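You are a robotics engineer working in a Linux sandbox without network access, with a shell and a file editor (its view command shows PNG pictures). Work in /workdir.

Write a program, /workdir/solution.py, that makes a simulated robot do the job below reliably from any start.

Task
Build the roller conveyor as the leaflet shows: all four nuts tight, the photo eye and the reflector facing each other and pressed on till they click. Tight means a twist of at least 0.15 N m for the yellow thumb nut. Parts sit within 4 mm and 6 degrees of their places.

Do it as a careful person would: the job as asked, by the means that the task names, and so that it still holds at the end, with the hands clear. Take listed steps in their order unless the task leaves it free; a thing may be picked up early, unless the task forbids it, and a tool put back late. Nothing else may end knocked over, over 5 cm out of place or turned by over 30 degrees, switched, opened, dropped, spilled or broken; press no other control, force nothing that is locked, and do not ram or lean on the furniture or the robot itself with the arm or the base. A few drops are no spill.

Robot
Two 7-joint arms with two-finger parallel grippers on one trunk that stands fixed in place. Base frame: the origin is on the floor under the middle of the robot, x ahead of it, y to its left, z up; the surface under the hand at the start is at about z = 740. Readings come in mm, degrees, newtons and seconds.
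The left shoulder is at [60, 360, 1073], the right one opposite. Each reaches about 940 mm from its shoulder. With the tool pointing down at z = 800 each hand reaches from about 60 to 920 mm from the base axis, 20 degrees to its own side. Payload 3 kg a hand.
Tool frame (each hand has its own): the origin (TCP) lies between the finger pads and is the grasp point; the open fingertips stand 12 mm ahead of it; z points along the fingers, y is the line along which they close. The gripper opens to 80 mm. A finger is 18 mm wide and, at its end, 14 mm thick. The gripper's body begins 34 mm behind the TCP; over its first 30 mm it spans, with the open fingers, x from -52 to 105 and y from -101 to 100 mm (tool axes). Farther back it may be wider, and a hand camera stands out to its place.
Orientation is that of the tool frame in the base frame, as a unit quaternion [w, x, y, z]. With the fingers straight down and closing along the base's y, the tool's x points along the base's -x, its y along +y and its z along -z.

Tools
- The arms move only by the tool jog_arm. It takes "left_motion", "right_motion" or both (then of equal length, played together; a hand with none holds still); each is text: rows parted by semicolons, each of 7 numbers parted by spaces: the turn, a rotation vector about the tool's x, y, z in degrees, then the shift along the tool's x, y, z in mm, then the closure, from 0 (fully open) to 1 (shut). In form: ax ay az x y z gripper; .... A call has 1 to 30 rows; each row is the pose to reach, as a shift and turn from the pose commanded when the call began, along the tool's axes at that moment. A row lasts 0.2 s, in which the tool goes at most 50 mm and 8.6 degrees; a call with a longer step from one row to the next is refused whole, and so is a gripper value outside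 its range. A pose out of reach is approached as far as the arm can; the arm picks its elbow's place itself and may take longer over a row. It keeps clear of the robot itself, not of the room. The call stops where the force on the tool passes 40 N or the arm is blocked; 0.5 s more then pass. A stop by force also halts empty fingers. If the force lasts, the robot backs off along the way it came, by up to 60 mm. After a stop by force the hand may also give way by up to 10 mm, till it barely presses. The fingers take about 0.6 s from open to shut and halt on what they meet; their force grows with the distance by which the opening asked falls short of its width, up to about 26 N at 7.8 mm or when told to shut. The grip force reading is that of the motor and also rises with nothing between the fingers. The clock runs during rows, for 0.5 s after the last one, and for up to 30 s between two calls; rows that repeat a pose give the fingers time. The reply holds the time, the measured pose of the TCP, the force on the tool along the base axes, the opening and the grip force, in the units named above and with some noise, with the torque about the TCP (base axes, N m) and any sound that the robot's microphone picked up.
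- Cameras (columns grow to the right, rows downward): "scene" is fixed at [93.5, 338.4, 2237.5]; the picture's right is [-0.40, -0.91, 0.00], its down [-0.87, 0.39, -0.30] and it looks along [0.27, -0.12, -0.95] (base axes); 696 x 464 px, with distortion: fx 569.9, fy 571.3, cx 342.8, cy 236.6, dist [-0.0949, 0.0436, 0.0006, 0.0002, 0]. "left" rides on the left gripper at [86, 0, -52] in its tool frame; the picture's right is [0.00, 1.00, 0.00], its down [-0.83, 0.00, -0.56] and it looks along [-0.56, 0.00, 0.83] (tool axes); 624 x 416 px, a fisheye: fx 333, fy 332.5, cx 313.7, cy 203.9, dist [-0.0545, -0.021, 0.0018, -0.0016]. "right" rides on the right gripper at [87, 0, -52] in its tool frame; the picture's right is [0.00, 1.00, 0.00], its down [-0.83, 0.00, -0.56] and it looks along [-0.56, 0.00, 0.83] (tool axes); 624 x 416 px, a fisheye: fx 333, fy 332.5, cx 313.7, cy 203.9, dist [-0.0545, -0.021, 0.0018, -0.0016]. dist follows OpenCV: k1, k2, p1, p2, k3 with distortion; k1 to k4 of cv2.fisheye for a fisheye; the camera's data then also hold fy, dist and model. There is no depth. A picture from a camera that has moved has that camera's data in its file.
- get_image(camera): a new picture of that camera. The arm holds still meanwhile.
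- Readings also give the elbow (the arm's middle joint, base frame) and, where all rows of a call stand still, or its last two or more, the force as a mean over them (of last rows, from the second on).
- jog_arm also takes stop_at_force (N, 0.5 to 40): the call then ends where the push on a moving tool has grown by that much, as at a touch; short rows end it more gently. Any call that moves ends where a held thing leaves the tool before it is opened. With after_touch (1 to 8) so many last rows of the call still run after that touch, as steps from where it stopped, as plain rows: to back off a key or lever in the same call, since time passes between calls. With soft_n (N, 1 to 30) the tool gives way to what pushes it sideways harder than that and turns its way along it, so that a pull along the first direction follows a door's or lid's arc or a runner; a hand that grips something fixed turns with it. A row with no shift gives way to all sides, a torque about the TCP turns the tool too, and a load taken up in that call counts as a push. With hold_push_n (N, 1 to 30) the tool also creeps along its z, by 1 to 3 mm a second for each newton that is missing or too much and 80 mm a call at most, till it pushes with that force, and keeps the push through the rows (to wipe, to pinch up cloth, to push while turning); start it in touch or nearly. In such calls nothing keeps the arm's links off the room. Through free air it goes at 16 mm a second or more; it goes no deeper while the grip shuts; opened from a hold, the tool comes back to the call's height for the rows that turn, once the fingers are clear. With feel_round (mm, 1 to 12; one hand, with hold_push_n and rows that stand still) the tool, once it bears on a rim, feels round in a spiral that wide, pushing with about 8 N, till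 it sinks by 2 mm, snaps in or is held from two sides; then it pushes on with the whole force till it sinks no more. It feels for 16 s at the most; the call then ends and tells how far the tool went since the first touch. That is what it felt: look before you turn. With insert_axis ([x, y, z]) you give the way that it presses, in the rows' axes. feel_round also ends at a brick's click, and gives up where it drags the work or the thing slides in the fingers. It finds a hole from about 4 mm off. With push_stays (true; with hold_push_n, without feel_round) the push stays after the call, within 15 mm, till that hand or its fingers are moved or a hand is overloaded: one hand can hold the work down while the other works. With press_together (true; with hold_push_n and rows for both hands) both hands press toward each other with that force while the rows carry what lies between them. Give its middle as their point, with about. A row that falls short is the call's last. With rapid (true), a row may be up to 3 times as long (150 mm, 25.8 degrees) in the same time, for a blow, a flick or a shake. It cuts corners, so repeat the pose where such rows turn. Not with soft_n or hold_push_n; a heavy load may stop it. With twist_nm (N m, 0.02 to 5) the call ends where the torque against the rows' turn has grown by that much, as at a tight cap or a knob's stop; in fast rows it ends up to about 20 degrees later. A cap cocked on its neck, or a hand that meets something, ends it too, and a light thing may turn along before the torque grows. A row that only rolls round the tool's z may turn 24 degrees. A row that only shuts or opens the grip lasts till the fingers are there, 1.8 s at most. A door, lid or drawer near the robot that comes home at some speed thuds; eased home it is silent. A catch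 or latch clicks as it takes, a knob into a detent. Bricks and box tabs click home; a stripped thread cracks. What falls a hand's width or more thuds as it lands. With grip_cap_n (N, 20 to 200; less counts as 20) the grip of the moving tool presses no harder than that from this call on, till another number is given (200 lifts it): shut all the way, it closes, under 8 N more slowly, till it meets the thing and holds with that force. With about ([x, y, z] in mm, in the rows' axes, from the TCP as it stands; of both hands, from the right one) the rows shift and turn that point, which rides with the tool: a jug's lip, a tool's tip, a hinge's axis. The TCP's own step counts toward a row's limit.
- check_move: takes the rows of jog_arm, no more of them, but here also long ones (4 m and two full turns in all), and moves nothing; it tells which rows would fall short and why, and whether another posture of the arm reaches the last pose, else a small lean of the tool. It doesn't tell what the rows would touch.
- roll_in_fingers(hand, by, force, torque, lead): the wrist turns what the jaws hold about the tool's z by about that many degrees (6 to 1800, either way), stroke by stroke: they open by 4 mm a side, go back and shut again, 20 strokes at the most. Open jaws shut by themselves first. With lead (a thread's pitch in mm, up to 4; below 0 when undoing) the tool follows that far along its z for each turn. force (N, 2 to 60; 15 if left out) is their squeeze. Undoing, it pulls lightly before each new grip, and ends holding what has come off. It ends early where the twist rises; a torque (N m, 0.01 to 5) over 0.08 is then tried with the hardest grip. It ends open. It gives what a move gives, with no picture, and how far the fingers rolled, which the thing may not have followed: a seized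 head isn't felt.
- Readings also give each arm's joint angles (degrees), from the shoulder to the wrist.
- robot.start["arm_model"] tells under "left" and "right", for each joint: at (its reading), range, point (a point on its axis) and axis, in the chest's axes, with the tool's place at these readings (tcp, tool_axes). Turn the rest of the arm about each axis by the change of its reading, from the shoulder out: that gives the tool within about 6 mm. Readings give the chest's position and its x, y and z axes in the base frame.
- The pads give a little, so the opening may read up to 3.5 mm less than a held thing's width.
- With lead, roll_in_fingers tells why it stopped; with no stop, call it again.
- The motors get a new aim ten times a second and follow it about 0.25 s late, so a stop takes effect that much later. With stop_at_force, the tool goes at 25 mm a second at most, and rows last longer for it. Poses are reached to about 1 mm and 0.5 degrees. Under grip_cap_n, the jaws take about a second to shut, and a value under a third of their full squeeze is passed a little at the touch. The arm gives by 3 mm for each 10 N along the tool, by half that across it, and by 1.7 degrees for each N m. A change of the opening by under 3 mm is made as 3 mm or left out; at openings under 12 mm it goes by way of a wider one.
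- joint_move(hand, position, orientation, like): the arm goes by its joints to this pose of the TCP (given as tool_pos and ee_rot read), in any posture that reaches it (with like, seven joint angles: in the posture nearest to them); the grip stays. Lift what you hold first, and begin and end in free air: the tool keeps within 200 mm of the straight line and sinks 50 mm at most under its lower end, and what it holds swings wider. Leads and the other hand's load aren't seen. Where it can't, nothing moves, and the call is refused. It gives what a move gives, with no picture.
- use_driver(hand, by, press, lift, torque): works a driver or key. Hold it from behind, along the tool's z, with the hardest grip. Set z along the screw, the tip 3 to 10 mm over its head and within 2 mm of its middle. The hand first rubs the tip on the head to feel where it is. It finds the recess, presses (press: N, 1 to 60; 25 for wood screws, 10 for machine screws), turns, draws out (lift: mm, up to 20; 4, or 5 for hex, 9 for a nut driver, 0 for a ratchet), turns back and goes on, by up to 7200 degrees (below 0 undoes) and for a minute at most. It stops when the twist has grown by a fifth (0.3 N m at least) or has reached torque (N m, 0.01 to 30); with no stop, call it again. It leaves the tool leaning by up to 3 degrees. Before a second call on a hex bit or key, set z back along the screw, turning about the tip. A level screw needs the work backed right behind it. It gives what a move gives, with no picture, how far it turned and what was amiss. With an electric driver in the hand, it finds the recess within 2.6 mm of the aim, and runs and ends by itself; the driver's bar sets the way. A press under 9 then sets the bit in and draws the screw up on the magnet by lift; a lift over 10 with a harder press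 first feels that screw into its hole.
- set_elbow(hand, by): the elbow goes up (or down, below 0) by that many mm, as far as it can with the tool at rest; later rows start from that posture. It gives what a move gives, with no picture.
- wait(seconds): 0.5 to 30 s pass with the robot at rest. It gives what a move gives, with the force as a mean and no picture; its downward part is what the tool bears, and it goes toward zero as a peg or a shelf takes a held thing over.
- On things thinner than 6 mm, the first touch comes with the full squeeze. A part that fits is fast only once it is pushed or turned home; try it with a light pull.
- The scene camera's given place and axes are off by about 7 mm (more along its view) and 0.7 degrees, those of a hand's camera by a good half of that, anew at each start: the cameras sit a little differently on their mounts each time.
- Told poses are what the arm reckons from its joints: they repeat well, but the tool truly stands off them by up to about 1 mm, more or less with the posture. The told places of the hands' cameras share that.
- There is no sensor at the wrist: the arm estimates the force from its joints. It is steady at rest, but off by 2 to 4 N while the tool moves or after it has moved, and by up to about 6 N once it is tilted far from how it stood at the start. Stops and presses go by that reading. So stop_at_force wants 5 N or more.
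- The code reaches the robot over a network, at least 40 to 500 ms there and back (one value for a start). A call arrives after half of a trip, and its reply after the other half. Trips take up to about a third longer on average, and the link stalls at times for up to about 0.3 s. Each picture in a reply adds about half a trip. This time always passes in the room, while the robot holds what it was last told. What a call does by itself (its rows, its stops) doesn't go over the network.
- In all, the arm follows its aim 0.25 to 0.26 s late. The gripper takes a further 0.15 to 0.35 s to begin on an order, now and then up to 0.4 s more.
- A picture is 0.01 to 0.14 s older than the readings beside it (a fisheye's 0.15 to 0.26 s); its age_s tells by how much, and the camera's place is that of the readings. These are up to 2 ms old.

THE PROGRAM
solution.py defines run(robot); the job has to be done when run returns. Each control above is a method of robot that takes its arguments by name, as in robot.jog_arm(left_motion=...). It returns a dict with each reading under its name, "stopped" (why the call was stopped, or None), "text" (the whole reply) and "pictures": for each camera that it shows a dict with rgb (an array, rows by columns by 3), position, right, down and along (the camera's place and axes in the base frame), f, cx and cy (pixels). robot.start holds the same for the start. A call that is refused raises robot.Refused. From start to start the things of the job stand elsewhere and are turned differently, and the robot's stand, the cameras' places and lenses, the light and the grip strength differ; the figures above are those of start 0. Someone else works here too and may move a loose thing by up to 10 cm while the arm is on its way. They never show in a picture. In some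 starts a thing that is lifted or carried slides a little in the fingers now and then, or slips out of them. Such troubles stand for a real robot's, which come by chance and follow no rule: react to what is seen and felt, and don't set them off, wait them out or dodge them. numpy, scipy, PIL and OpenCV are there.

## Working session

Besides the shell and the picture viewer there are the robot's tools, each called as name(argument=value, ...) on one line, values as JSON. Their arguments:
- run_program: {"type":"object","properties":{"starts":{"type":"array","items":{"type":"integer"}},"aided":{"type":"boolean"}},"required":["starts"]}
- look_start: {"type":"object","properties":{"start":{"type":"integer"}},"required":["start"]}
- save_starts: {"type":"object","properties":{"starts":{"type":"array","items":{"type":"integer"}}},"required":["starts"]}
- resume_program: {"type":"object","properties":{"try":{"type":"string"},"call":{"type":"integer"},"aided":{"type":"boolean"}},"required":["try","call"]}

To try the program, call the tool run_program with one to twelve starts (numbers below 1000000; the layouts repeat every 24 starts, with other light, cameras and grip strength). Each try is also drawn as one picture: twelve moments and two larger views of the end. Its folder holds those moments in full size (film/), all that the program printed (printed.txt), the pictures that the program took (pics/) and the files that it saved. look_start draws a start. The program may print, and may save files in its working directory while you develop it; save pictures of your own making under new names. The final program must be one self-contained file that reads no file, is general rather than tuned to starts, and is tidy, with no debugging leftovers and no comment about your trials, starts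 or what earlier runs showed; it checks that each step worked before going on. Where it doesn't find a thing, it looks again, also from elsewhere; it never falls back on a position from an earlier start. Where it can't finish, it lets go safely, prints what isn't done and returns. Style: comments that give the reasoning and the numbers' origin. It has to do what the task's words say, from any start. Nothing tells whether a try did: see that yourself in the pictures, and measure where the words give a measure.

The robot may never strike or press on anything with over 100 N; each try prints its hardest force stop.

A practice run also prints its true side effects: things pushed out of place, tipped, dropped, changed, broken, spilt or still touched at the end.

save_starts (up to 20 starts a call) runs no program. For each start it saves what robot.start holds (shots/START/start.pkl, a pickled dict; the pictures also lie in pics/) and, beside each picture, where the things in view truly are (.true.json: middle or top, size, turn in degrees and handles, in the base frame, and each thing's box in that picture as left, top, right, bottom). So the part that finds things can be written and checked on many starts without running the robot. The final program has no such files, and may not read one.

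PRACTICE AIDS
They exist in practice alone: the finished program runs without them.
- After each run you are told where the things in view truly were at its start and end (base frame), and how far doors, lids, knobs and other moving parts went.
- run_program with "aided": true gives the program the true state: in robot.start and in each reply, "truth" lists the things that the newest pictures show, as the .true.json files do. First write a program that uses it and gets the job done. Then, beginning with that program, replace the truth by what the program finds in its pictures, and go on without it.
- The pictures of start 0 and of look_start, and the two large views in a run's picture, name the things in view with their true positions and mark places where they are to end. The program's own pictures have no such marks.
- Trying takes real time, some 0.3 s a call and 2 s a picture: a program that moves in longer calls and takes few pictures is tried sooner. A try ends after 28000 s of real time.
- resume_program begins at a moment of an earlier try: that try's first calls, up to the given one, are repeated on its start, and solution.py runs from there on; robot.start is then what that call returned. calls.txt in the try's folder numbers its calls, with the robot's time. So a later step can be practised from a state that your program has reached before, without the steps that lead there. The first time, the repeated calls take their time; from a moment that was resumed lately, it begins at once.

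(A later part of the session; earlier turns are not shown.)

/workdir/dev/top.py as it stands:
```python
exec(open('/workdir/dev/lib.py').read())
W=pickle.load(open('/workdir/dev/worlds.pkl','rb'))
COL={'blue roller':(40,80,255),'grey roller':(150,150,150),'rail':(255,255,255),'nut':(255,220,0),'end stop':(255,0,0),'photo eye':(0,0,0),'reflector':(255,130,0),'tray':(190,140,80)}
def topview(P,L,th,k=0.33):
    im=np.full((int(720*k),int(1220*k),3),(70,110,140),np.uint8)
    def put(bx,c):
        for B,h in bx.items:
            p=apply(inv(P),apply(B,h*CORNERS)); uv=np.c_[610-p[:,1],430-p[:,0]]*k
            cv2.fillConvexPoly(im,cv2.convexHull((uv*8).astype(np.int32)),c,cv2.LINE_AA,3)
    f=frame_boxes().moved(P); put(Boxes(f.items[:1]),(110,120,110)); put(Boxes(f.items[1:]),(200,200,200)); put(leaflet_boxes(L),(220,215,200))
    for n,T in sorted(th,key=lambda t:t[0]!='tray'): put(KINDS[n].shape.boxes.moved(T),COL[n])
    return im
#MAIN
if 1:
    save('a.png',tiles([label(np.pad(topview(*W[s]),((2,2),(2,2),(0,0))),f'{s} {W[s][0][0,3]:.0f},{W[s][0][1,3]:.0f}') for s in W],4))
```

```bash
cd /workdir; cat src/45_shapes.py src/50_parts.py
```

```text
class Prism:
    """A convex piece of a part: its face planes, and sample points on its edges and faces."""

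    def __init__(self, outline, low, high, colour, T=np.eye(4)):
        a = np.c_[outline, np.zeros(len(outline))]
        b = np.roll(a, -1, 0)
        side = np.cross(b - a, Z) / norm(b - a)[:, None]
        edges, faces = [], []           # (point, tangent, one face's normal, the other's), (point, normal)

        def steps(length, spacing):
            n = max(int(length / spacing), 1)
            return (np.arange(n) + 0.5) / n

        marks = np.diff(np.r_[0, np.cumsum(norm(b - a))] // 3)      # about one edge point in 3 mm all round
        for i, n in enumerate(side):
            length = norm(b[i] - a[i])
            if high - low > 1:
                edges += [(a[i] + Z * (low + s * (high - low)), Z, side[i - 1], n) for s in steps(high - low, 3)]
                if length > 5 or (i % 3 == 0 and len(a) > 8):
                    faces += [(a[i] + t * (b[i] - a[i]) + Z * (low + s * (high - low)), n)
                              for s in steps(high - low, 5) for t in steps(length, 5)]
            for z, cap in ((low, -Z), (high, Z)) if marks[i] or high - low < 1 else ():
                edges += [(a[i] + t * (b[i] - a[i]) + z * Z, (b[i] - a[i]) / length, n, cap) for t in steps(length, 3)]
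        corner, span = a.min(0), a.max(0) - a.min(0)
        for p in (corner + span * (s, t, 0) for s in steps(span[0], 4) for t in steps(span[1], 4)):
            if (((p - a) * side).sum(1) < -1).all():
                faces += [(p + low * Z, -Z), (p + high * Z, Z)]
        self.edges, self.faces = np.array(edges) @ T[:3, :3].T, np.array(faces).reshape(-1, 2, 3) @ T[:3, :3].T
        self.edges[:, 0] += T[:3, 3]
        self.faces[:, 0] += T[:3, 3]
        self.normals = np.vstack([side, -Z, Z]) @ T[:3, :3].T
        self.offsets = np.r_[(side * a).sum(1), -low, high] + self.normals @ T[:3, 3]
        self.colour = colour
        middle, half = T @ pose(corner + span / 2 + Z * (low + high) / 2), (span + Z * (high - low)) / 2
        # Two crossed boxes cover a thick drum more closely than one.
        cuts = [(1, 0.71, 1), (0.71, 1, 1)] if len(a) > 8 and half[0] > 9 and half[2] > 2 else [(1, 1, 1)]
        self.boxes = Boxes((middle, half * cut) for cut in cuts if half.min() > 0.5)

    def hides(self, eye, points):
        room, rate = self.offsets - 0.02 - self.normals @ eye, (points - eye) @ self.normals.T + 1e-9
        t = room / rate
        enter, leave = np.where(rate < 0, t, 0).max(1), np.where(rate > 0, t, 9).min(1)
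        return (enter < leave) & (enter < 0.999)


def block(xs, ys, zs, colour, bevel=0.0):
    corners = np.array([(xs[0], ys[0]), (xs[1], ys[0]), (xs[1], ys[1]), (xs[0], ys[1])], float)
    if bevel:
        corners = [c + bevel * unit(corners[(i + d) % 4] - c) for i, c in enumerate(corners) for d in (-1, 1)]
    return Prism(corners, *zs, colour)


def drum(radius, axis, span, colour, at=(0, 0, 0)):
    angle = np.arange(30) * np.pi / 15
    R = np.eye(3) if axis is Z else rot(Y, 90)
    return Prism(radius * np.c_[np.cos(angle), np.sin(angle)], *span, colour, pose(at, R))


class Shape:
    """A part's form as prisms. Those thinner than a millimetre are marks on it, such as the mouth of a hole."""

    def __init__(self, *pieces):
        self.pieces = pieces
        self.boxes = sum((p.boxes for p in pieces), Boxes())
        self.edges = np.vstack([p.edges for p in pieces])
        self.faces = np.vstack([p.faces for p in pieces])
        self.edge_colour = np.concatenate([np.full(len(p.edges), p.colour) for p in pieces])
        self.face_colour = np.concatenate([np.full(len(p.faces), p.colour) for p in pieces])

    def open_to(self, view, T, points, screens):
        eye = apply(inv(T), view.eye)
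        seen = view.sees(apply(T, points) + 0.8 * unit(view.eye - T[:3, 3]), screens)
        for piece in self.pieces:
            seen &= ~piece.hides(eye, points)
        return seen

    def outline(self, view, T, screens):
        """The edge points that show: place, outward direction in the picture, and the colour inside the rim."""
        p, tangent, one, other = self.edges.transpose(1, 0, 2)
        toward = unit(apply(inv(T), view.eye) - p)
        a, b = (one * toward).sum(1), (other * toward).sum(1)
        rim = (a > 0) != (b > 0)
        crease = (np.minimum(a, b) > 0.25) & ((one * other).sum(1) < 0.5)
        keep = np.flatnonzero(rim | crease)
        keep = keep[self.open_to(view, T, p[keep], screens)]
        uv = view.project(apply(T, p[keep]))
        along = unit(view.project(apply(T, p[keep] + 0.1 * tangent[keep])) - uv)
        normal = along[:, ::-1] * (1, -1)
        outward = view.project(apply(T, p[keep] + 0.1 * (one + other)[keep])) - uv
        normal *= np.sign((normal * outward).sum(1) + 1e-12)[:, None]
        return p[keep], normal, self.edge_colour[keep] * rim[keep]

    def likeness(self, views, T, screens=None, apart=False):
        """How well the part's colours show where it would be (0 to 1), and how many points of it are in view."""
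        found, colours = [np.zeros(0)], [np.zeros(0, int)]
        for view in views:
            p, n = self.faces.transpose(1, 0, 2)
            keep = np.flatnonzero(((unit(apply(inv(T), view.eye) - p) * n).sum(1) > 0.3) & (self.face_colour != ANY))
            keep = keep[self.open_to(view, T, p[keep], screens)]
            for colour in set(self.face_colour[keep]):
                mine = p[keep[self.face_colour[keep] == colour]]
                found.append(view.sample(view.tint[colour], view.project(apply(T, mine))[None])[0])
                colours.append(np.full(len(mine), colour))
            if apart:
                p, normal, colour = self.outline(view, T, screens)
                main = self.pieces[0].colour
                beyond = view.project(apply(T, p)) + normal * 3 * view.focal / norm(view.eye - T[:3, 3])
                if (colour == main).any():
                    found.append(1 - view.sample(view.tint[main], beyond[None, colour == main])[0])
                    colours.append(np.full(len(found[-1]), ANY))
        found, colours = np.concatenate(found), np.concatenate(colours)
        if not len(found):
            return 0.0, 0
        # Small patches of another colour, like the lens, tell a part's ends apart, so they count for more.
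        weight = 1 / np.sqrt(np.bincount(colours)[colours] + 5)
        return float(found @ weight / weight.sum()), len(found)


def fit(shape, T, views, doubt, axes=np.eye(3), screens=None):
    """Moves a shape from the pose T till its edges lie on those of the pictures.

    doubt is how far T may be off along and about `axes` (mm, degrees; 0 holds it fixed). Returns the
    pose and the share of edge points that found an edge, or (T, 0) if too little of it is in view."""
    doubt = np.array(doubt, float)
    free = np.flatnonzero(doubt)
    centre = pose(T[:3, 3], axes)
    dice = np.random.default_rng(0)

    def posed(x):
        change = np.zeros(6)
        change[free] = x * doubt[free]
        return centre @ nudge(change) @ inv(centre) @ T

    x, share = np.zeros(len(free)), 0.0
    for width in (1.0, 0.3, 0.0, 0.0):
        traces = [(view, *shape.outline(view, posed(x), screens)) for view in views]
        traces = [t for t in traces if len(t[1]) > 3]
        if sum(len(t[1]) for t in traces) < 12:
            return T, 0.0
        here, near = posed(x), [posed(x + 0.01 * e) for e in np.eye(len(x))]
        slopes = np.vstack([np.stack([((view.project(apply(N, p)) - view.project(apply(here, p))) * normal).sum(1)
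                                      for N in near], 1) for view, p, normal, _ in traces]) / 0.01
        reach = int(np.clip(2.5 * width * np.percentile(norm(slopes), 90), 4, 60))
        strength, evidence = (np.vstack(e) for e in zip(*(
            across_edges(view, view.project(apply(here, p)), normal, colour, reach) for view, p, normal, colour in traces)))
        rows = np.arange(len(slopes))
        if width:
            # A random search that narrows round its best guesses is not caught by a stray edge nearby.
            step, spread = np.zeros(len(x)), np.full(len(x), width)
            for _ in range(5):
                blur = max(0.25 * np.median(norm(slopes * spread)), 0.6)
                profile = ndimage.gaussian_filter1d(evidence, 2 * blur, axis=1) * np.sqrt(1 + blur * blur)
                tries = step + spread * dice.standard_normal((500, len(x)))
                at = np.clip(np.rint(2 * (tries @ slopes.T + reach)).astype(int), 0, 4 * reach)
                score = profile[rows, at].mean(1) - 0.004 * ((x + tries) ** 2).sum(1)
                best = tries[np.argsort(-score)[:20]]
                step, spread = best[:6].mean(0), 0.3 * spread + 0.8 * best.std(0)
        else:
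            offsets = np.arange(-2 * reach, 2 * reach + 1) / 2
            peak = np.clip((strength * np.exp(-offsets ** 2 / 8)).argmax(1), 3, len(offsets) - 4)
            hill = strength[rows[:, None], peak[:, None] + np.arange(-3, 4)]
            hill = np.maximum(hill - 0.5 * hill.max(1, keepdims=True), 1e-6)
            miss = offsets[peak] + hill @ np.arange(-3, 4) / 2 / hill.sum(1)
            sure, step = np.clip(evidence[rows, peak], 0, 1), np.zeros(len(x))
            for _ in range(6):
                # Neighbouring points err together, so each counts as if it were good to only 2 pixels.
                weight = sure / (1 + ((miss - slopes @ step) / 0.6) ** 2) / 4
                step = np.linalg.solve(slopes.T @ (weight[:, None] * slopes) + np.eye(len(x)), slopes.T @ (weight * miss) - x)
            share = float(((np.abs(miss - slopes @ step) < 1.2) & (sure > 0.2)).mean())
        x = x + step
    return posed(x), share


def across_edges(view, uv, normal, colours, reach):
    """On lines across the edge points, in half pixels: the picture's slope, and the evidence for this edge."""
    lines = uv[:, None] + np.arange(-2 * reach - 3, 2 * reach + 4)[:, None] / 2 * normal[:, None]
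    rgb = view.sample(view.smooth, lines)
    strength = norm(rgb[:, 4:-2] - rgb[:, 2:-4])
    evidence = strength / (strength + 0.05 * (norm(rgb[:, 3:-3]) + 60))
    for colour in set(colours) - {ANY}:
        mine = colours == colour
        tint = view.sample(view.tint[colour], lines[mine])
        evidence[mine] = 0.7 * evidence[mine] + 0.6 * (tint[:, :-6] - tint[:, 6:])
    return strength, evidence * view.inside(lines[:, 3:-3])
CORNERS = np.array(list(product((-1, 1), repeat=3)))
UPRIGHT = np.eye(3)


class Kind:
    """A sort of part.

    rests: the turns in which it can lie; twins: the turns that leave it looking the same;
    bulk: the half sizes of its body without pins or tabs; grips: (the hand's pose in the part's
    frame, the width between the pads, a cost, whether the part can be mounted in this grip);
    rise: how far over its seat it is clear of the frame; push: the force that seats it."""

    def __init__(self, name, count, colour, shape, rests, twins=(UPRIGHT,), bulk=(), grips=(), rise=0.0, push=0.0):
        self.name, self.count, self.colour, self.shape, self.rests = name, count, colour, shape, rests
        self.twins = np.array([pose(R=R) for R in twins])
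        self.bulk, self.rise, self.push = np.array(bulk, float), rise, push
        self.grips, self.widths, self.costs, self.mounts = (np.array([grip[i] for grip in grips]) for i in range(4))
        self.corners = np.vstack([apply(B, half * CORNERS) for B, half in shape.boxes.items])

    def lying(self, R, x=0.0, y=0.0, level=BENCH):
        return pose((x, y, level - (self.corners @ R[2]).min()), R)


PITCHES = (0, -15, 15, -30, 30, -45, 45)
END_FOR_END = (UPRIGHT, rot(Z, 180))


def roller(name, count, colour):
    ends = [drum(radius, X, sorted((s * a, s * b)), tint)
            for s in (-1, 1) for radius, a, b, tint in ((10.4, 40, 43, BLACK), (3, 43, 56.5, ANY))]
    # With the TCP 5 mm over the axle the fingers just pass between two rollers in their slots.
    grips = [(pose((x, 0, z), hand_down(0, pitch)), 22, (x / 35) ** 2 + (z - 5) / 4, True)
             for x in (0, -14, 14, -28, 28) for z in (5, 7) for pitch in PITCHES]
    return Kind(name, count, colour, Shape(drum(11, X, (-40, 40), colour), *ends), [UPRIGHT],
                [rot(X, roll) @ R for roll in (0, -8, 8, -15, 15) for R in END_FOR_END], (43, 11, 11), grips, 17, 6)


def sensor(name, colour, shape, face, thickness):
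    """The sensors lie on their sides and stand on the posts, so the hand takes them at a slant."""
    def around(centre, R, width, cost, mounts):
        return [(pose(centre, R @ rot(Y, pitch)) @ pose((0, 0, -6.5)), width, cost, mounts) for pitch in range(0, 360, 15)]

    grips = []
    for R in END_FOR_END:
        for z, cost in ((4.5, 0), (9, 0.4)):
            grips += around((face, 0, z), R @ rot(Z, 90), thickness, cost, True)
            grips += around((0, 0, z), R, 24, cost, True)
    for R in (rot(X, 90), rot(X, -90)):
        grips += around((0, 0, 0), R, 42, 0.5, False)
    rests = [rot(Y, 90) @ rot(Z, turn) for turn in (90, -90, 0, 180)] + [UPRIGHT, rot(X, 180)]
    return Kind(name, 1, colour, shape, rests, bulk=(12 + 2 * face, 12, 21), grips=grips, rise=15, push=15)


# The parts as measured in close pictures. Long ones lie along their x; the two sensors stand along
# their z and look along their x.
BLUE_ROLLER, GREY_ROLLER = roller("blue roller", 2, BLUE), roller("grey roller", 6, GREY)
RAIL = Kind(
    "guide rail", 2, WHITE,
    Shape(block((-148, 148), (-7, 7), (-8, 8), WHITE),
          *(drum(3.7, Z, (z - 0.1, z + 0.1), ANY, (x, 0, 0)) for x in (-114, 114) for z in (-8, 8))),
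    [UPRIGHT, rot(X, 90)], END_FOR_END, (148, 7, 8),
    # Held off its middle toward the camera, the rail shows its near hole in the picture.
    [(pose((x, 0, 9), hand_down(0, pitch)), 14, ((x + 30) / 35) ** 2, x < 0 and abs(pitch) < 20)
     for x in (-38, -54, -70, 0) for pitch in PITCHES], 28, 8)
NUT = Kind(
    "thumb nut", 4, YELLOW,
    Shape(drum(12.3, Z, (-3.5, 8), YELLOW), drum(7, Z, (-8, -3.5), ANY), drum(3.1, Z, (8, 8.1), ANY)),
    [UPRIGHT, rot(X, 180), rot(Y, 90)], [rot(Z, yaw) for yaw in range(0, 360, 10)], (12.3, 12.3, 8),
    [(pose((0, 0, z), hand_down(0, pitch)), 24.6, (z - 7) / 4, pitch == 0) for z in (7, 9.5) for pitch in PITCHES], 13, 5)
STOP = Kind(
    "end stop", 1, RED,
    Shape(block((-45, 45), (-10, 10), (-23.7, 23.7), RED),
          *(block(xs, (-4, 4), (-12.9, 3.4), RED) for xs in ((-58, -45), (45, 58)))),
    [UPRIGHT, rot(X, 90), rot(X, 180)], END_FOR_END, (45, 10, 23.7),
    [(pose((x, 0, 17), hand_down(0, pitch)), 20, (x / 20) ** 2, abs(x) < 20 and abs(pitch) < 20)
     for x in (0, -16, 16, -32, 32) for pitch in PITCHES], 18, 15)
EYE = sensor("photo eye", BLACK, Shape(
    block((-11.8, 11.8), (-12, 12), (-21, 20.6), BLACK, 1.2), drum(9, X, (11.8, 16), RED, (0, 0, 7))), 2.1, 27.8)
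REFLECTOR = sensor("reflector", ORANGE, Shape(
    block((-11.8, 11.8), (-12, 12), (-21, -11), ORANGE, 1.2), block((-6.6, 6.8), (-12, 12), (-11, 21), ORANGE),
    block((6.8, 7.1), (-10, 10), (-7.5, 19), GREY)), 0.2, 13.7)
TRAY = Kind("tray", 2, WOOD, Shape(block((-90, 90), (-39, 39), (-4, 4), WOOD)), [UPRIGHT])
TRAY_PEGS = Boxes(box((-80, 80), ys, (4, 9)) for ys in ((-37, -25), (25, 37)))
ROLLERS, SENSORS = (BLUE_ROLLER, GREY_ROLLER), (REFLECTOR, EYE)
PARTS = (RAIL, STOP, REFLECTOR, NUT, BLUE_ROLLER, GREY_ROLLER, EYE)


class Thing:
    def __init__(self, kind, T):
        self.kind, self.T = kind, T
        self.misses = 0         # failed tries to take it; each asks for more room at the next

    def boxes(self):
        return (self.kind.shape.boxes + (TRAY_PEGS if self.kind is TRAY else Boxes())).moved(self.T)


def all_boxes(things):
    return sum((thing.boxes() for thing in things), Boxes())


def leaflet_steps(blue_slots, reflector_side):
    """Steps 2 to 7 of the leaflet: for each sort of part its seats in the frame, in working order."""
    # Each grey roller goes next to one that is in, so that few have to pass between two neighbours.
    grey_slots = sorted(set(range(8)) - set(blue_slots), key=lambda i: min(abs(i - j) for j in blue_slots))
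    middle = np.mean(STUD_Y)

    def post(side):
        return [pose((side * POST_X, POST_Y, POST_SEAT + 21), rot(Z, 90 + 90 * side))]

    return [(BLUE_ROLLER, [pose((0, SLOT_Y[i], AXLE)) for i in blue_slots]),
            (GREY_ROLLER, [pose((0, SLOT_Y[i], AXLE)) for i in grey_slots]),
            (RAIL, [pose((x, middle, BAR_TOP + 8), rot(Z, 90)) for x in (BAR_X, -BAR_X)]),
            (NUT, [pose((x, y, BAR_TOP + 24)) for x in (BAR_X, -BAR_X) for y in STUD_Y]),
            (STOP, [pose((0, STOP_Y, STOP_SEAT + 23.7))]),
            (REFLECTOR, post(reflector_side)), (EYE, post(-reflector_side))]
```

```bash
cd /workdir; cat src/55_search.py; cat dev/lib.py dev/sub.py
```

```text
class Chart:
    """The pictures laid over one another on a level, in the frame's axes, to search for outlines in."""
    STEP = 2.0

    def __init__(self, views, plate, level, xs, ys, screens):
        self.xs, self.ys = np.arange(*xs, self.STEP), np.arange(*ys, self.STEP)
        self.frame = pose((*plate[:2, 3], level), plate[:3, :3])
        points = sheet(self.frame, self.xs, self.ys)
        self.layers = []
        for view in views:
            toward = view.eye - points
            # A steep, near view shows a thing best and displaces its top least.
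            weight = view.sees(points, screens) * (toward[..., 2] / norm(toward)) ** 6 * (400 / toward[..., 2]) ** 2
            self.layers.append((view, view.project(points), weight.astype(np.float32)))
        self.weight = sum(layer[2] for layer in self.layers)

    def shows(self, *colours):
        """From 1 where one of the colours shows to -1 where none does; 0 where nothing was seen."""
        total = sum(weight * view.sample(np.minimum(sum(view.tint[c] for c in colours), 1), uv)
                    for view, uv, weight in self.layers)
        return (2 * total - self.weight) / (self.weight + 1e-3)

    def peaks(self, image, stencil, reach, yaws, count, least):
        """The poses at which stencil(x, y) fits the image best, with their scores."""
        grid = np.arange(-reach, reach + 1, self.STEP)
        best, turn = np.full(image.shape, -9, np.float32), np.zeros(image.shape)
        for yaw in yaws:
            kernel = stencil(*(sheet(np.eye(4), grid, grid) @ rot(Z, yaw)).transpose(2, 0, 1)[:2])
            score = cv2.filter2D(image, -1, kernel.astype(np.float32), borderType=cv2.BORDER_CONSTANT)
            turn[score > best] = yaw
            best = np.maximum(best, score)
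        tops = np.argwhere((best == ndimage.maximum_filter(best, 9)) & (best > least))
        tops = sorted(map(tuple, tops), key=lambda k: -best[k])[:count]
        return [self.frame @ pose((self.xs[i], self.ys[j], 0), rot(Z, turn[i, j])) for i, j in tops]


def patch(length, width):
    """A stencil for a patch of this size that stands apart; a perfect fit scores 1."""
    def stencil(x, y):
        out = np.maximum(np.abs(x) - length / 2, np.abs(y) - width / 2)
        inside, around = out < -1, (out > 3) & (out < 9)
        return 0.65 * inside / inside.sum() - 0.35 * around / around.sum()
    return stencil


def best_views(views, point, screens, count=3):
    def merit(view):
        toward = view.eye - point
        around = point + 14 * np.array([X, -X, Y, -Y, Z])
        return view.sees(around, screens).mean() ** 3 * (toward[2] / norm(toward)) ** 2 / norm(toward)
    ranked = sorted(((merit(view), i) for i, view in enumerate(views)), reverse=True)
    return [views[i] for m, i in ranked[:count] if m > 0.08 * ranked[0][0]]


def settle_on(kind, T, views, screens, doubt=4.0):
    """Fits a loose thing near the pose T. Returns its pose and how well it shows there (0 to 1)."""
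    flat = pose(R=rot(Z, heading(T[:3, 0])))[:3, :3]
    spin = 0 if kind is NUT and abs(T[2, 2]) > 0.9 else min(25 * doubt / np.abs(kind.corners).max(), 12)
    # A roller may have an end on a tray; all else lies flat.
    lift, tilt = (0.3, 0) if kind not in ROLLERS else (3, 3) if len(views) > 1 else (0.5, 0.5)
    T, share = fit(kind.shape, T, views, [doubt, doubt, lift, 0, tilt, spin], flat, screens)
    return T, np.sqrt(share * kind.shape.likeness(views, T, screens)[0])


def recognise(kind, spot, views, screens):
    """The best pose of this kind of thing at a spot that the chart suggests, and its score."""
    views = best_views(views, spot[:3, 3], screens)
    if not views:
        return spot, 0.0
    yaws = range(0, 360, 20) if kind in SENSORS else (0, 180) if kind is STOP else (0,)
    levels = (BENCH, BENCH + 8) if kind in ROLLERS else (BENCH,)
    guesses = [kind.lying(spot[:3, :3] @ rot(Z, yaw) @ rest, *spot[:2, 3], level)
               for rest in kind.rests for yaw in yaws for level in levels]
    if len(guesses) > 8:
        guesses = sorted(guesses, key=lambda T: -kind.shape.likeness(views[:2], T, screens, apart=True)[0])[:8]
    fits = [settle_on(kind, T, views, screens) for T in guesses]
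    return max(fits, key=lambda f: f[1] + 0.02 * (abs(f[0][2] @ np.r_[kind.rests[0][2], 0]) > 0.9))


def find_things(chart, views, wanted, known, screens):
    """Searches the chart for wanted[kind] more things of each kind, apart from those already known."""
    found = []
    for kind, count in wanted.items():
        if count <= 0:
            continue
        length, width = np.abs(kind.rests[0] @ np.ptp(kind.corners, axis=0))[:2]
        length = length if kind in (RAIL, NUT, TRAY) or kind in SENSORS else 88
        yaws = (0,) if kind is NUT else np.arange(0, 180, min(500 / length, 15))
        image = chart.shows(kind.colour)
        taken = all_boxes(t for t in known + found if t.kind is not TRAY)
        points = sheet(chart.frame, chart.xs, chart.ys)
        for B, half in taken.items:
            image[(np.abs((points - B[:3, 3]) @ B[:3, :3]) < half + 3 + 20 * np.abs(B[2, :3])).all(-1)] = 0 if kind is TRAY else -0.3
        spots = chart.peaks(image, patch(length, width), 2 * int(np.hypot(length, width) / 4) + 12, yaws, 2 * count + 4, 0.3)
        for spot in spots:
            others = all_boxes(t for t in known + found if (t.kind is TRAY) == (kind is TRAY))
            if count and others.gap(spot[:3, 3] - 5 * Z) > 4:
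                T, score = recognise(kind, spot, views, screens + (Boxes() if kind is not TRAY else taken))
                if DEBUG: print('   ', kind.name, T[:3, 3], round(score, 2))
                if score > 0.6 and others.gap(T[:3, 3]) > 4:
                    found.append(Thing(kind, T))
                    found[-1].score = score
                    count -= 1
    return found


LEAFLET = Shape(block((0, 2), (-210.5, 210.5), (0, 297), WHITE))        # an A3 sheet, leaning back 28 degrees


def find_leaflet(chart, views, screens):
    """The leaflet's pose, by its lower edge: white behind it, and bench before it and beside it."""
    def stencil(x, y):
        inside = (np.abs(y) < 208) & (x > 1) & (x < 14)
        around = ((np.abs(y) < 208) & (x < -1) & (x > -9)) | ((np.abs(np.abs(y) - 228) < 14) & (np.abs(x) < 14))
        return 0.5 * inside / inside.sum() - 0.5 * around / around.sum()

    fits = [fit(LEAFLET, pose((*spot[:2, 3], BENCH), spot[:3, :3] @ rot(Y, 28.3)), views, [3, 6, 0, 0, 0.3, 1.2], screens=screens)
            for spot in chart.peaks(chart.shows(WHITE, GREY), stencil, 246, np.arange(-35, 36, 1.0), 2, 0.4)]
    T, share = max(fits, key=lambda f: f[1], default=(None, 0))
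    return T if share > 0.5 else None


def read_leaflet(view, leaflet):
    """From the panel FROM ABOVE: the slots of the blue rollers, and the side (x) of the reflector's post.

    The panel draws the frame at 0.345 of its size, and its four yellow nuts serve as marks."""
    def on_panel(x, y, shift):
        drawn = np.stack(np.broadcast_arrays(0, 0.345 * y - 135.2, 0.345 * x + 46.7), -1)
        return apply(leaflet, drawn + shift)

    def colour_at(image, points):
        return view.sample(image, view.project(points)) * view.sees(points)

    shifts = np.array(list(product([0], np.arange(-12, 12.1, 0.5), np.arange(-8, 8.1, 0.5))))
    nuts = np.array([(x + a, y + b) for x in (-BAR_X, BAR_X) for y in STUD_Y for a, b in ((7, 0), (-7, 0), (0, 7), (0, -7))])
    shade = shades(view.rgb) - view.bench.astype(np.float32)
    blueness = shade[..., 1] - shade[..., 0] + 0.37
    marks = -colour_at(blueness, on_panel(*nuts.T, shifts[:, None])).clip(-1, 0).reshape(-1, 4, 4).mean(2)
    k = marks.sum(1).argmax()
    slots = colour_at(blueness, on_panel(np.arange(-30, 31, 5.0), SLOT_Y[:, None], shifts[k])).mean(1)
    posts = colour_at(blueness, on_panel(np.array([[-POST_X], [POST_X]]), POST_Y + np.arange(-6, 7, 3.0), shifts[k])).mean(1)
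    order = np.argsort(-slots)
    if DEBUG: print(shifts[k], marks[k], slots, posts)
    if marks[k].min() < 0.25 or slots[order[1]] - slots[order[2]] < 0.25 or abs(posts[0] - posts[1]) < 0.3:
        return None
    return sorted(order[:2]), 1 if posts[1] < posts[0] else -1
import glob,json,pickle,time,sys,re
for f in sorted(glob.glob('/workdir/src/[0-9]*.py')): exec(compile(open(f).read(),f,'exec'))
np.set_printoptions(suppress=True,precision=2,linewidth=170)
def picture(path):
    path=path[:-4] if path.endswith('.png') else path
    d=json.load(open(path+'.json')); d['rgb']=cv2.imread(path+'.png')[...,::-1].copy(); return d
def save(name,rgb,k=1):
    if rgb.dtype!=np.uint8: rgb=np.clip(rgb,0,255).astype(np.uint8)
    if k!=1: rgb=cv2.resize(rgb,None,fx=k,fy=k,interpolation=cv2.INTER_CUBIC)
    cv2.imwrite('/workdir/view/'+name,rgb[...,::-1] if rgb.ndim==3 else rgb)
def tiles(ims,cols):
    ims=list(ims); h=max(i.shape[0] for i in ims); w=max(i.shape[1] for i in ims)
    ims=[np.pad(i,((0,h-i.shape[0]),(0,w-i.shape[1]))+((0,0),)*(i.ndim-2)) for i in ims]
    while len(ims)%cols: ims.append(np.zeros_like(ims[0]))
    return np.vstack([np.hstack(ims[i:i+cols]) for i in range(0,len(ims),cols)])
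def label(im,s):
    im=np.ascontiguousarray(im); cv2.putText(im,str(s),(4,16),0,0.55,(255,255,0),2); return im
def six(T): return np.r_[T[:3,3],turn_vector(T[:3,:3])]
def start_truth(s):
    out=[]
    for c in ('scene','left','right'):
        for t in json.load(open(f'/workdir/shots/{s}/pics/000_{c}.true.json'))['things']:
            if not any(o['name']==t['name'] and o['centre']==t['centre'] for o in out): out.append(t)
    return out
def start(s): return pickle.load(open(f'/workdir/shots/{s}/start.pkl','rb'))
def tool_of(o,side):
    w,x,y,z=o[side+'_ee_rot']; return pose(o[side+'_tool_pos'],Rotation.from_quat([x,y,z,w]).as_matrix())
def survey(s):
    f=glob.glob(f'/workdir/runs/00[89]_start{s}/survey.pkl')
    if not f: return None
    out=[]; st=start(s)
    for side,o in pickle.load(open(f[0],'rb')):
        v=View(o['pictures'][side]); v.side=side
        v.mount=inv(tool_of(st,side))@View(st['pictures'][side]).told
        v.tool=v.told@inv(v.mount)
        out.append(v)
    return out
def world(s):
    C=pickle.load(open('/workdir/dev/calib.pkl','rb')).get(s)
    if C is None: return None,None
    V=survey(s)
    for v in V:
        E,b=C[v.side]; v.T=shifted(v.told@E,b); v.tool=shifted(v.tool,b)
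    for side,ks in (('left',(0,1)),('right',(8,9))):
        b=bench_shade([V[k] for k in ks],C['plate'])
        for v in V:
            if v.side==side: v.bench=b
    return V,C['plate']
DEBUG=False
def draw(v,shape,T,r=40,screens=None,size=300,gamma=.7):
    uv=v.project(T[:3,3]); d=norm(v.eye-T[:3,3]); k=size/2/(333*r/d)
    M=np.array([[-k,0,size/2+k*uv[0]],[0,-k,size/2+k*uv[1]]])
    im=cv2.warpAffine(v.rgb,M,(size,size),flags=cv2.INTER_CUBIC); im=(255*(im/255)**gamma).astype(np.uint8)
    if shape is None: return im
    p,n,c=shape.outline(v,T,screens)
    for q,cc in zip(v.project(apply(T,p))@M[:,:2].T+M[:,2],c): cv2.circle(im,(int(q[0]*4),int(q[1]*4)),4,(0,255,0) if cc else (255,0,255),-1,shift=2)
    return im
KINDS={k.name:k for k in PARTS+(TRAY,)}; KINDS.update(rail=RAIL,nut=NUT)
def shot(path,s=0,state=None):
    side='left' if 'left' in path.split('/')[-1] else 'right'
    st=start(s); v=View(picture(path)); m=inv(tool_of(st,side))@View(st['pictures'][side]).told
    C=pickle.load(open(state or '/workdir/dev/state0.pkl','rb')); mount,b=C[side]
    v.tool=shifted(v.told@inv(m),b); v.T=v.tool@mount; v.bench=shot.bench[side]; return v
def sub(path,old,new,count=1):
    path=path if '/' in path else '/workdir/src/'+[f for f in __import__('os').listdir('/workdir/src') if f.startswith(path)][0]
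    s=open(path).read(); assert old in s,(path,old); open(path,'w').write(s.replace(old,new,count))
```

```bash
cd /workdir; cat src/60_planner.py; cat dev/p1.py
```

```text
PARK = {"left": pose((380, 420, 1100), hand_down(0, -10)), "right": pose((380, -370, 1100), hand_down(0, -10))}
GROUND = Boxes([box((-2000, 2000), (-2000, 2000), (BENCH - 200, BENCH))])
FINGER_PLAY = 6.0       # the least by which the fingers open wider than a part that they come down on


class Site:
    """What is known of the bench and the things on it."""

    def __init__(self):
        self.plate = self.bench = None
        self.loose, self.mounted = [], []
        # Until they are found, the frame counts as a layer all over the bench and the leaflet as its far part.
        self.frame = Boxes([box((0, 1200), (-900, 900), (BENCH, 860))])
        self.tall = Boxes([box((700, 1200), (-900, 900), (BENCH, 1005))])

    def obstacles(self, *but):
        return self.frame + self.tall + all_boxes(t for t in self.loose + self.mounted if t not in but)

    def around(self, arm):
        """What an arm's links may meet: the tall things, and the other arm where it waits."""
        other = PARK["right" if arm.side == "left" else "left"]
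        return self.tall + Boxes([box((-330, 115), (-110, 110), (-15, 330))]).moved(pose(other[:3, 3]))

    def on_bench(self, points, margin):
        T, half = self.bench
        return (np.abs(apply(inv(T), points))[..., :2] < half[:2] - margin).all(-1)

    def missing(self):
        return {kind: kind.count - sum(t.kind is kind for t in self.loose + self.mounted) for kind in (TRAY,) + PARTS}


Carry = namedtuple("Carry", "cost thing arm width take target")     # take: the hand's pose; target: the part's
Push = namedtuple("Push", "cost thing arm start stroke")


class Planner:
    """Chooses grips and pushes. Everything stands on the bench, so a free pose is free from above too."""

    def __init__(self, site, arms):
        self.site, self.arms = site, arms

    def effort(self, arm, poses):
        """A cost for the arm's posture at each pose; infinite where it doesn't reach or has no room."""
        costs = np.full(len(poses), np.inf)
        near = np.flatnonzero(norm(poses[:, :3, 3] - 207 * poses[:, :3, 2] - arm.kin.shoulder) < 830)
        if len(near):
            q, reached = arm.kin.solve(poses[near])
            costs[near] = np.where(reached & (arm.kin.gap(q, self.site.around(arm)) > 10), arm.kin.strain(q), np.inf)
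        return costs

    def holds(self, kind, T, obstacles, usable=True, least=1.5, seated=False):
        """For each arm and each of the kind's grips: the cost of holding a part at the pose T, and the hand's pose."""
        H = T @ kind.twins[:, None] @ kind.grips
        cost = np.where((lean(H) < 62) & usable, kind.costs + (lean(H) / 45) ** 2, np.inf)
        own = kind.shape.boxes.moved(T) + GROUND
        for width in set(kind.widths):
            mine = np.isfinite(cost) & (kind.widths == width)
            # The seats leave little room by design, but there the hand's place is known best.
            hand = hand_boxes(width + (2 if seated else FINGER_PLAY))
            room = hand.clearance(H[mine], obstacles, 8.0)
            free = room > (0.5 if seated else least)
            free[free] = hand.clearance(H[mine][free], own, 2.0) > (0.5 if seated else 1.4)
            cost[mine] += np.where(free, (0.5 if seated else 3) * (1 - room / 8) ** 2, np.inf)
        some, grips, result = np.isfinite(cost), np.arange(len(kind.grips)), {}
        for arm in self.arms:
            total = cost.copy()
            total[some] += self.effort(arm, H[some])
            result[arm] = total.min(0), H[total.argmin(0), grips]
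        return result

    def seat_holds(self, kind, seat):
        return self.holds(kind, self.site.plate @ seat, self.site.obstacles(), kind.mounts, seated=True)

    def takes(self, thing, T, obstacles):
        return self.holds(thing.kind, T, obstacles, least=1.5 + min(thing.misses, 4))

    def link(self, thing, takes, puts):
        """The cheapest way to take a thing and put it down with one arm in one grip, or None."""
        ways = [((takes[arm][0] + puts[arm][0] - thing.kind.costs), arm) for arm in self.arms]
        costs, arm = min(ways, key=lambda way: way[0].min())
        k = costs.argmin()
        if not np.isfinite(costs[k]):
            return None
        take, put = takes[arm][1][k], puts[arm][1][k]
        return Carry(costs[k] + thing.misses, thing, arm, thing.kind.widths[k], take, put @ inv(take) @ thing.T)

    def worth(self, thing, T, obstacles, seat=None):
        """The cost of taking a thing at the pose T, and of mounting it: 5 more if that needs a change of grip."""
        takes = self.takes(thing, T, obstacles)
        taking = min(costs.min() for costs, _ in takes.values())
        direct = self.link(thing, takes, seat) if seat else None
        return min(direct.cost if direct else np.inf, taking + (5 if seat else 0))

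    def set_aside(self, thing, seat=None, away_from=None):
        """Carries a thing to a free spot: one from which it can be mounted, or one out of another's way."""
        kind, site, obstacles = thing.kind, self.site, self.site.obstacles(thing)
        takes = self.takes(thing, thing.T, obstacles)
        usable = np.isfinite(np.minimum(*(costs for costs, _ in takes.values())))
        if not usable.any():
            return None
        spots = sheet(pose((*site.plate[:2, 3], BENCH + 5), site.plate[:3, :3]),
                      np.arange(-300, 301, 15.0), np.arange(-510, 511, 15.0)).reshape(-1, 3)
        spots = spots[site.on_bench(spots, 45) & (away_from.boxes().gap(spots) > 150 if away_from else True)]
        room = obstacles.gap(spots)
        # Open ground is best, and near the frame both arms reach.
        merit = np.where(room > 32, np.minimum(room, 75) / 25 - norm(spots - site.plate[:3, 3]) / 200, -np.inf)
        rests = kind.rests[:2] + [UPRIGHT] if kind in SENSORS else kind.rests[:1]
        yaws = range(0, 30 if kind is NUT else 360 if kind in SENSORS else 180, 30)
        best = None
        for tried in range(14):
            if not np.isfinite(merit.max()) or (best and best.cost < 4 + tried):
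                break
            spot = spots[merit.argmax()]
            merit[norm(spots - spot) < 60] = -np.inf
            for rest, yaw in product(rests, yaws):
                T = kind.lying(site.plate[:3, :3] @ rot(Z, yaw) @ rest, *spot[:2])
                if (kind.shape.boxes.clearance(T[None], obstacles)[0] < 15 or not site.on_bench(apply(T, kind.corners), 25).all()
                        or away_from and kind.shape.boxes.clearance(T[None], away_from.boxes(), 140.0)[0] < 140):
                    continue
                carry = self.link(thing, takes, self.holds(kind, T, obstacles, usable, 4.0))
                if not carry or (best and carry.cost > best.cost):
                    continue
                onward = self.link(thing, self.holds(kind, T, obstacles, least=5.0), seat) if seat else None
                if onward or not seat:
                    carry = carry._replace(cost=carry.cost + (onward.cost if onward else 0))
                    best = carry if not best or carry.cost < best.cost else best
        return best

    def pushes(self, thing, T, obstacles):
        """For each side of a part at the pose T, the pushes that are free, from the shortest to the longest."""
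        kind, hand, least = thing.kind, hand_boxes(0), 1.0 + 0.5 * min(thing.misses, 3)
        lengths = np.array([12, 24, 36, 50, 65, 80, 100, 120, 145, 170, 200.0])
        own = kind.shape.boxes.moved(T) + GROUND
        for yaw in range(0, 360, 45 if kind is NUT else 90):
            D = level_frame(T) @ pose(R=rot(Z, yaw))
            way = D[:3, 0]
            # The part may graze things on its way, as it may do already where it lies.
            places = np.array([shifted(T, length * way) for length in np.r_[0, lengths]])
            room = kind.shape.boxes.clearance(places, obstacles, 1.0)
            free = (room[1:] > min(room[0], 0) - 2.5) & [self.site.on_bench(apply(P, kind.corners), 20).all() for P in places[1:]]
            if not free[0]:
                continue
            starts, costs = pushing_poses(*(kind.bulk if kind is NUT else np.abs(D[:3, :3].T @ T[:3, :3]) @ kind.bulk).round(1))
            starts = D @ starts
            good = hand.clearance(starts, obstacles, 2.6) > least
            good[good] = hand.clearance(starts[good], own, 1.1) > 1
            good[good] = hand.clearance(shifted_all(starts[good], 3 * way), own, 0.0) > -0.5
            starts, costs = starts[good], costs[good]
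            efforts = np.array([self.effort(arm, starts) for arm in self.arms])
            best = np.argsort(costs + efforts.min(0))[:40]
            starts, costs, efforts = starts[best], costs[best], efforts[:, best]
            room, side = hand.clearance(starts, obstacles, 6.0), []
            for length in lengths[:np.cumprod(free).sum()]:
                ends = shifted_all(starts, (length + 3) * way)
                room = np.minimum(room, hand.clearance(ends, obstacles, 6.0))
                efforts = np.maximum(efforts, [self.effort(arm, ends) for arm in self.arms])
                total = np.where(room > least, costs + efforts + 2 * (1 - room / 6) ** 2 + length / 80, np.inf)
                if not np.isfinite(total).any():
                    break
                a, k = np.unravel_index(total.argmin(), total.shape)
                side.append(Push(total[a, k] + thing.misses, thing, self.arms[a], starts[k], (length + 3) * way))
            yield side

    def free_by_pushing(self, thing, T, obstacles, seat=None, depth=1):
        """The first of at most `depth` pushes after which the thing can be gripped, or None."""
        options = []
        for side in self.pushes(thing, T, obstacles):
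            for push in side if depth == 1 else side[::-3]:
                there = shifted(T, push.stroke - 3 * unit(push.stroke))
                if depth == 1:
                    rest = self.worth(thing, there, obstacles, seat)
                else:
                    rest = (self.free_by_pushing(thing, there, obstacles, seat, depth - 1) or [np.inf])[0]
                options.append(push._replace(cost=push.cost + rest))
                if rest < 2:
                    break
        return cheapest(options)

    def next_move(self, things, seat_pose):
        """What to do next to get one of the things into the seat, and whether that move mounts it."""
        site = self.site
        seat = self.seat_holds(things[0].kind, seat_pose)
        direct = cheapest(self.link(t, self.takes(t, t.T, site.obstacles(t)), seat) for t in things)
        if direct and direct.cost < 7:
            return direct, True
        move = cheapest(self.set_aside(t, seat) for t in things)
        if not move or move.cost > 9:
            pushes = [self.free_by_pushing(t, t.T, site.obstacles(t), seat) for t in things]
            # A push has to bring a gain, or a thing might go to and fro.
            move = cheapest([move] + [p for p in pushes if p and p.cost < self.worth(p.thing, p.thing.T, site.obstacles(p.thing), seat)])
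        if direct and (not move or direct.cost < move.cost + 3):
            return direct, True
        return move, False

    def precaution(self, kind, seats):
        """A move that frees a thing which would be boxed in once the parts of this step are in their seats."""
        site = self.site
        later = site.obstacles(*(t for t in site.loose if t.kind is not TRAY)) + all_boxes(Thing(kind, site.plate @ S) for S in seats)
        for thing in site.loose:
            if thing.kind is not TRAY and not self.obtainable(thing, later):
                move = self.set_aside(thing) or self.free_by_pushing(thing, thing.T, site.obstacles(thing))
                if move:
                    return move
        return None

    def obtainable(self, thing, obstacles):
        return np.isfinite(self.worth(thing, thing.T, obstacles)) or self.free_by_pushing(thing, thing.T, obstacles)

    def make_room(self, things):
        """A move for things that can be neither gripped nor pushed free as they lie."""
        site = self.site
        pairs = [(thing.boxes().clearance(np.eye(4)[None], other.boxes(), 200.0)[0], thing, other)
                 for thing in things for other in site.loose if other is not thing and other.kind is not TRAY]
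        pairs = [pair[1:] for pair in sorted(pairs, key=lambda pair: pair[0]) if pair[0] < 130]
        for thing, other in pairs:
            move = self.obtainable(thing, site.obstacles(thing, other)) and self.set_aside(other, away_from=thing)
            if move:
                return move
        move = None
        for thing in things:
            move = move or self.free_by_pushing(thing, thing.T, site.obstacles(thing), depth=2)
        for thing, other in pairs:
            move = move or self.set_aside(other, away_from=thing)
        for _, other in pairs:
            if not np.isfinite(self.worth(other, other.T, site.obstacles(other))):
                move = move or self.free_by_pushing(other, other.T, site.obstacles(other))
        return move


@cache
def pushing_poses(length, width, height):
    """Poses of the shut hand 3 mm behind a box of these half sizes, to push it along x, with their costs."""
    pads = np.array(list(product(np.linspace(-9, 9, 13), np.linspace(-14, 14, 15), np.linspace(-7, 12, 20))))
    slants = (0, -10, 10, -20, 20, -30, 30, -40, 40)
    poses, costs = [], []
    for yaw, sideways, forward in product(range(0, 360, 90), slants[:7], slants):
        R = rot(X, sideways) @ rot(Y, forward) @ hand_down(yaw)
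        points = pads @ R.T
        # The least depth still clears the plate behind a rail; pushed higher up than it is long, a part tips.
        for depth in (d for d in (3.3, 6.5, 9.2, 17, 32) if 2 < 2 * height - d < 2 * length):
            up = height - depth - points[:, 2].min()
            low = points[points[:, 2] + up < height]
            front = low[low[:, 0] > low[:, 0].max() - 1, 1]
            if np.ptp(front) > min(10, width):          # pushed at one point, it would turn
                poses.append(pose((-length - 3 - low[:, 0].max(), -(front.min() + front.max()) / 2, up), R))
                costs.append((sideways / 25) ** 2 + (forward / 40) ** 2 + 4 / depth)
    return np.array(poses).reshape(-1, 4, 4), np.array(costs)


def cheapest(moves):
    return min((move for move in moves if move and np.isfinite(move.cost)), key=lambda move: move.cost, default=None)


def shifted_all(poses, d):
    return pose(d) @ poses
exec(open('/workdir/dev/top.py').read().rsplit('#MAIN',1)[0])
class FakeRobot:
    def __init__(s,n): s.start=start(n)
def make(s):
    P,L,th=W[s]; site=Site(); site.plate=P; site.frame=frame_boxes().moved(P)
    site.bench=(P@pose((73.5,2,-11.3)),np.array([348.5,600,0]))
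    site.tall=leaflet_boxes(L)+Boxes([box((422,500),(-700,700),(-20,1200)),box((-900,500),(-700,-598),(-20,1200)),box((-275,500),(602,700),(-20,250))]).moved(P)
    th=[Thing(KINDS[{'rail':'guide rail','nut':'thumb nut'}.get(n,n)],T) for n,T in th]
    site.loose=[t for t in th if t.kind in (TRAY,REFLECTOR)]
    tr=start_truth(s)
    for t in tr:
        k=[k for k in PARTS if k.name in t['name']][0]
        if k is REFLECTOR: continue
        near=[x for x in th if x.kind is k and norm(x.T[:2,3]-t['centre'][:2])<9]
        if k in ROLLERS and t['centre'][2] in (751,759): site.loose.append(Thing(k,pose(t['centre'],rot(Z,heading(near[0].T[:3,0]) if near else t['yaw']+90))))
        elif near: near[0].T[:2,3]=t['centre'][:2]; site.loose.append(near[0])
    for x in th:
        if x.kind is not TRAY and site.missing()[x.kind]>0 and all(norm(x.T[:2,3]-y.T[:2,3])>15 for y in site.loose if y.kind is not TRAY) and site.frame.gap(x.T[:3,3]-8*Z)>2 and all_boxes(y for y in site.loose if y.kind is not TRAY).gap(x.T[:3,3])>8: site.loose.append(x)
    return site,[Arm(FakeRobot(s),side) for side in ('left','right')]
#MAIN
if 1:
  for s in (map(int,sys.argv[1:]) if len(sys.argv)>1 else W):
    site,arms=make(s); pl=Planner(site,arms); out=[]; t0=time.time()
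    at=lambda T: '(%.0f,%.0f)'%tuple(apply(inv(site.plate),T[:3,3])[:2])
    def do(m,pre=''):
        tag=pre+m.thing.kind.name.replace(' roller','').split()[-1]
        if isinstance(m,Push):
            out.append(f'[push {tag}{at(m.thing.T)} {norm(m.stroke):.0f}@{heading(m.stroke):.0f} l{lean(m.start):.0f} c{m.cost:.0f}]'); m.thing.T=shifted(m.thing.T,m.stroke-3*unit(m.stroke))
        else:
            out.append(f'[move {tag}{at(m.thing.T)}>{at(m.target)} c{m.cost:.0f}]'); m.thing.T=m.target
    for kind,seats in leaflet_steps([5,7],1):
        for k in range(4):
            m=pl.precaution(kind,seats)
            if not m: break
            do(m,'PRE ')
        for seat in seats:
            for k in range(5):
                things=[t for t in site.loose if t.kind is kind]
                if not things: out.append('-'); break
                m,final=pl.next_move(things,seat); pre=''
                if not m: m=pl.make_room(things); pre='ROOM '
                if m is None: out.append('FAIL '+kind.name+at(things[0].T)); site.loose.remove(things[0]); break
                if final:
                    out.append(f'{m.arm.side[0]}{m.cost:.0f}'); site.loose.remove(m.thing); site.mounted.append(Thing(kind,site.plate@seat)); break
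                do(m,pre)
    print(s,'%.0fs'%(time.time()-t0),' '.join(out),flush=True)
```

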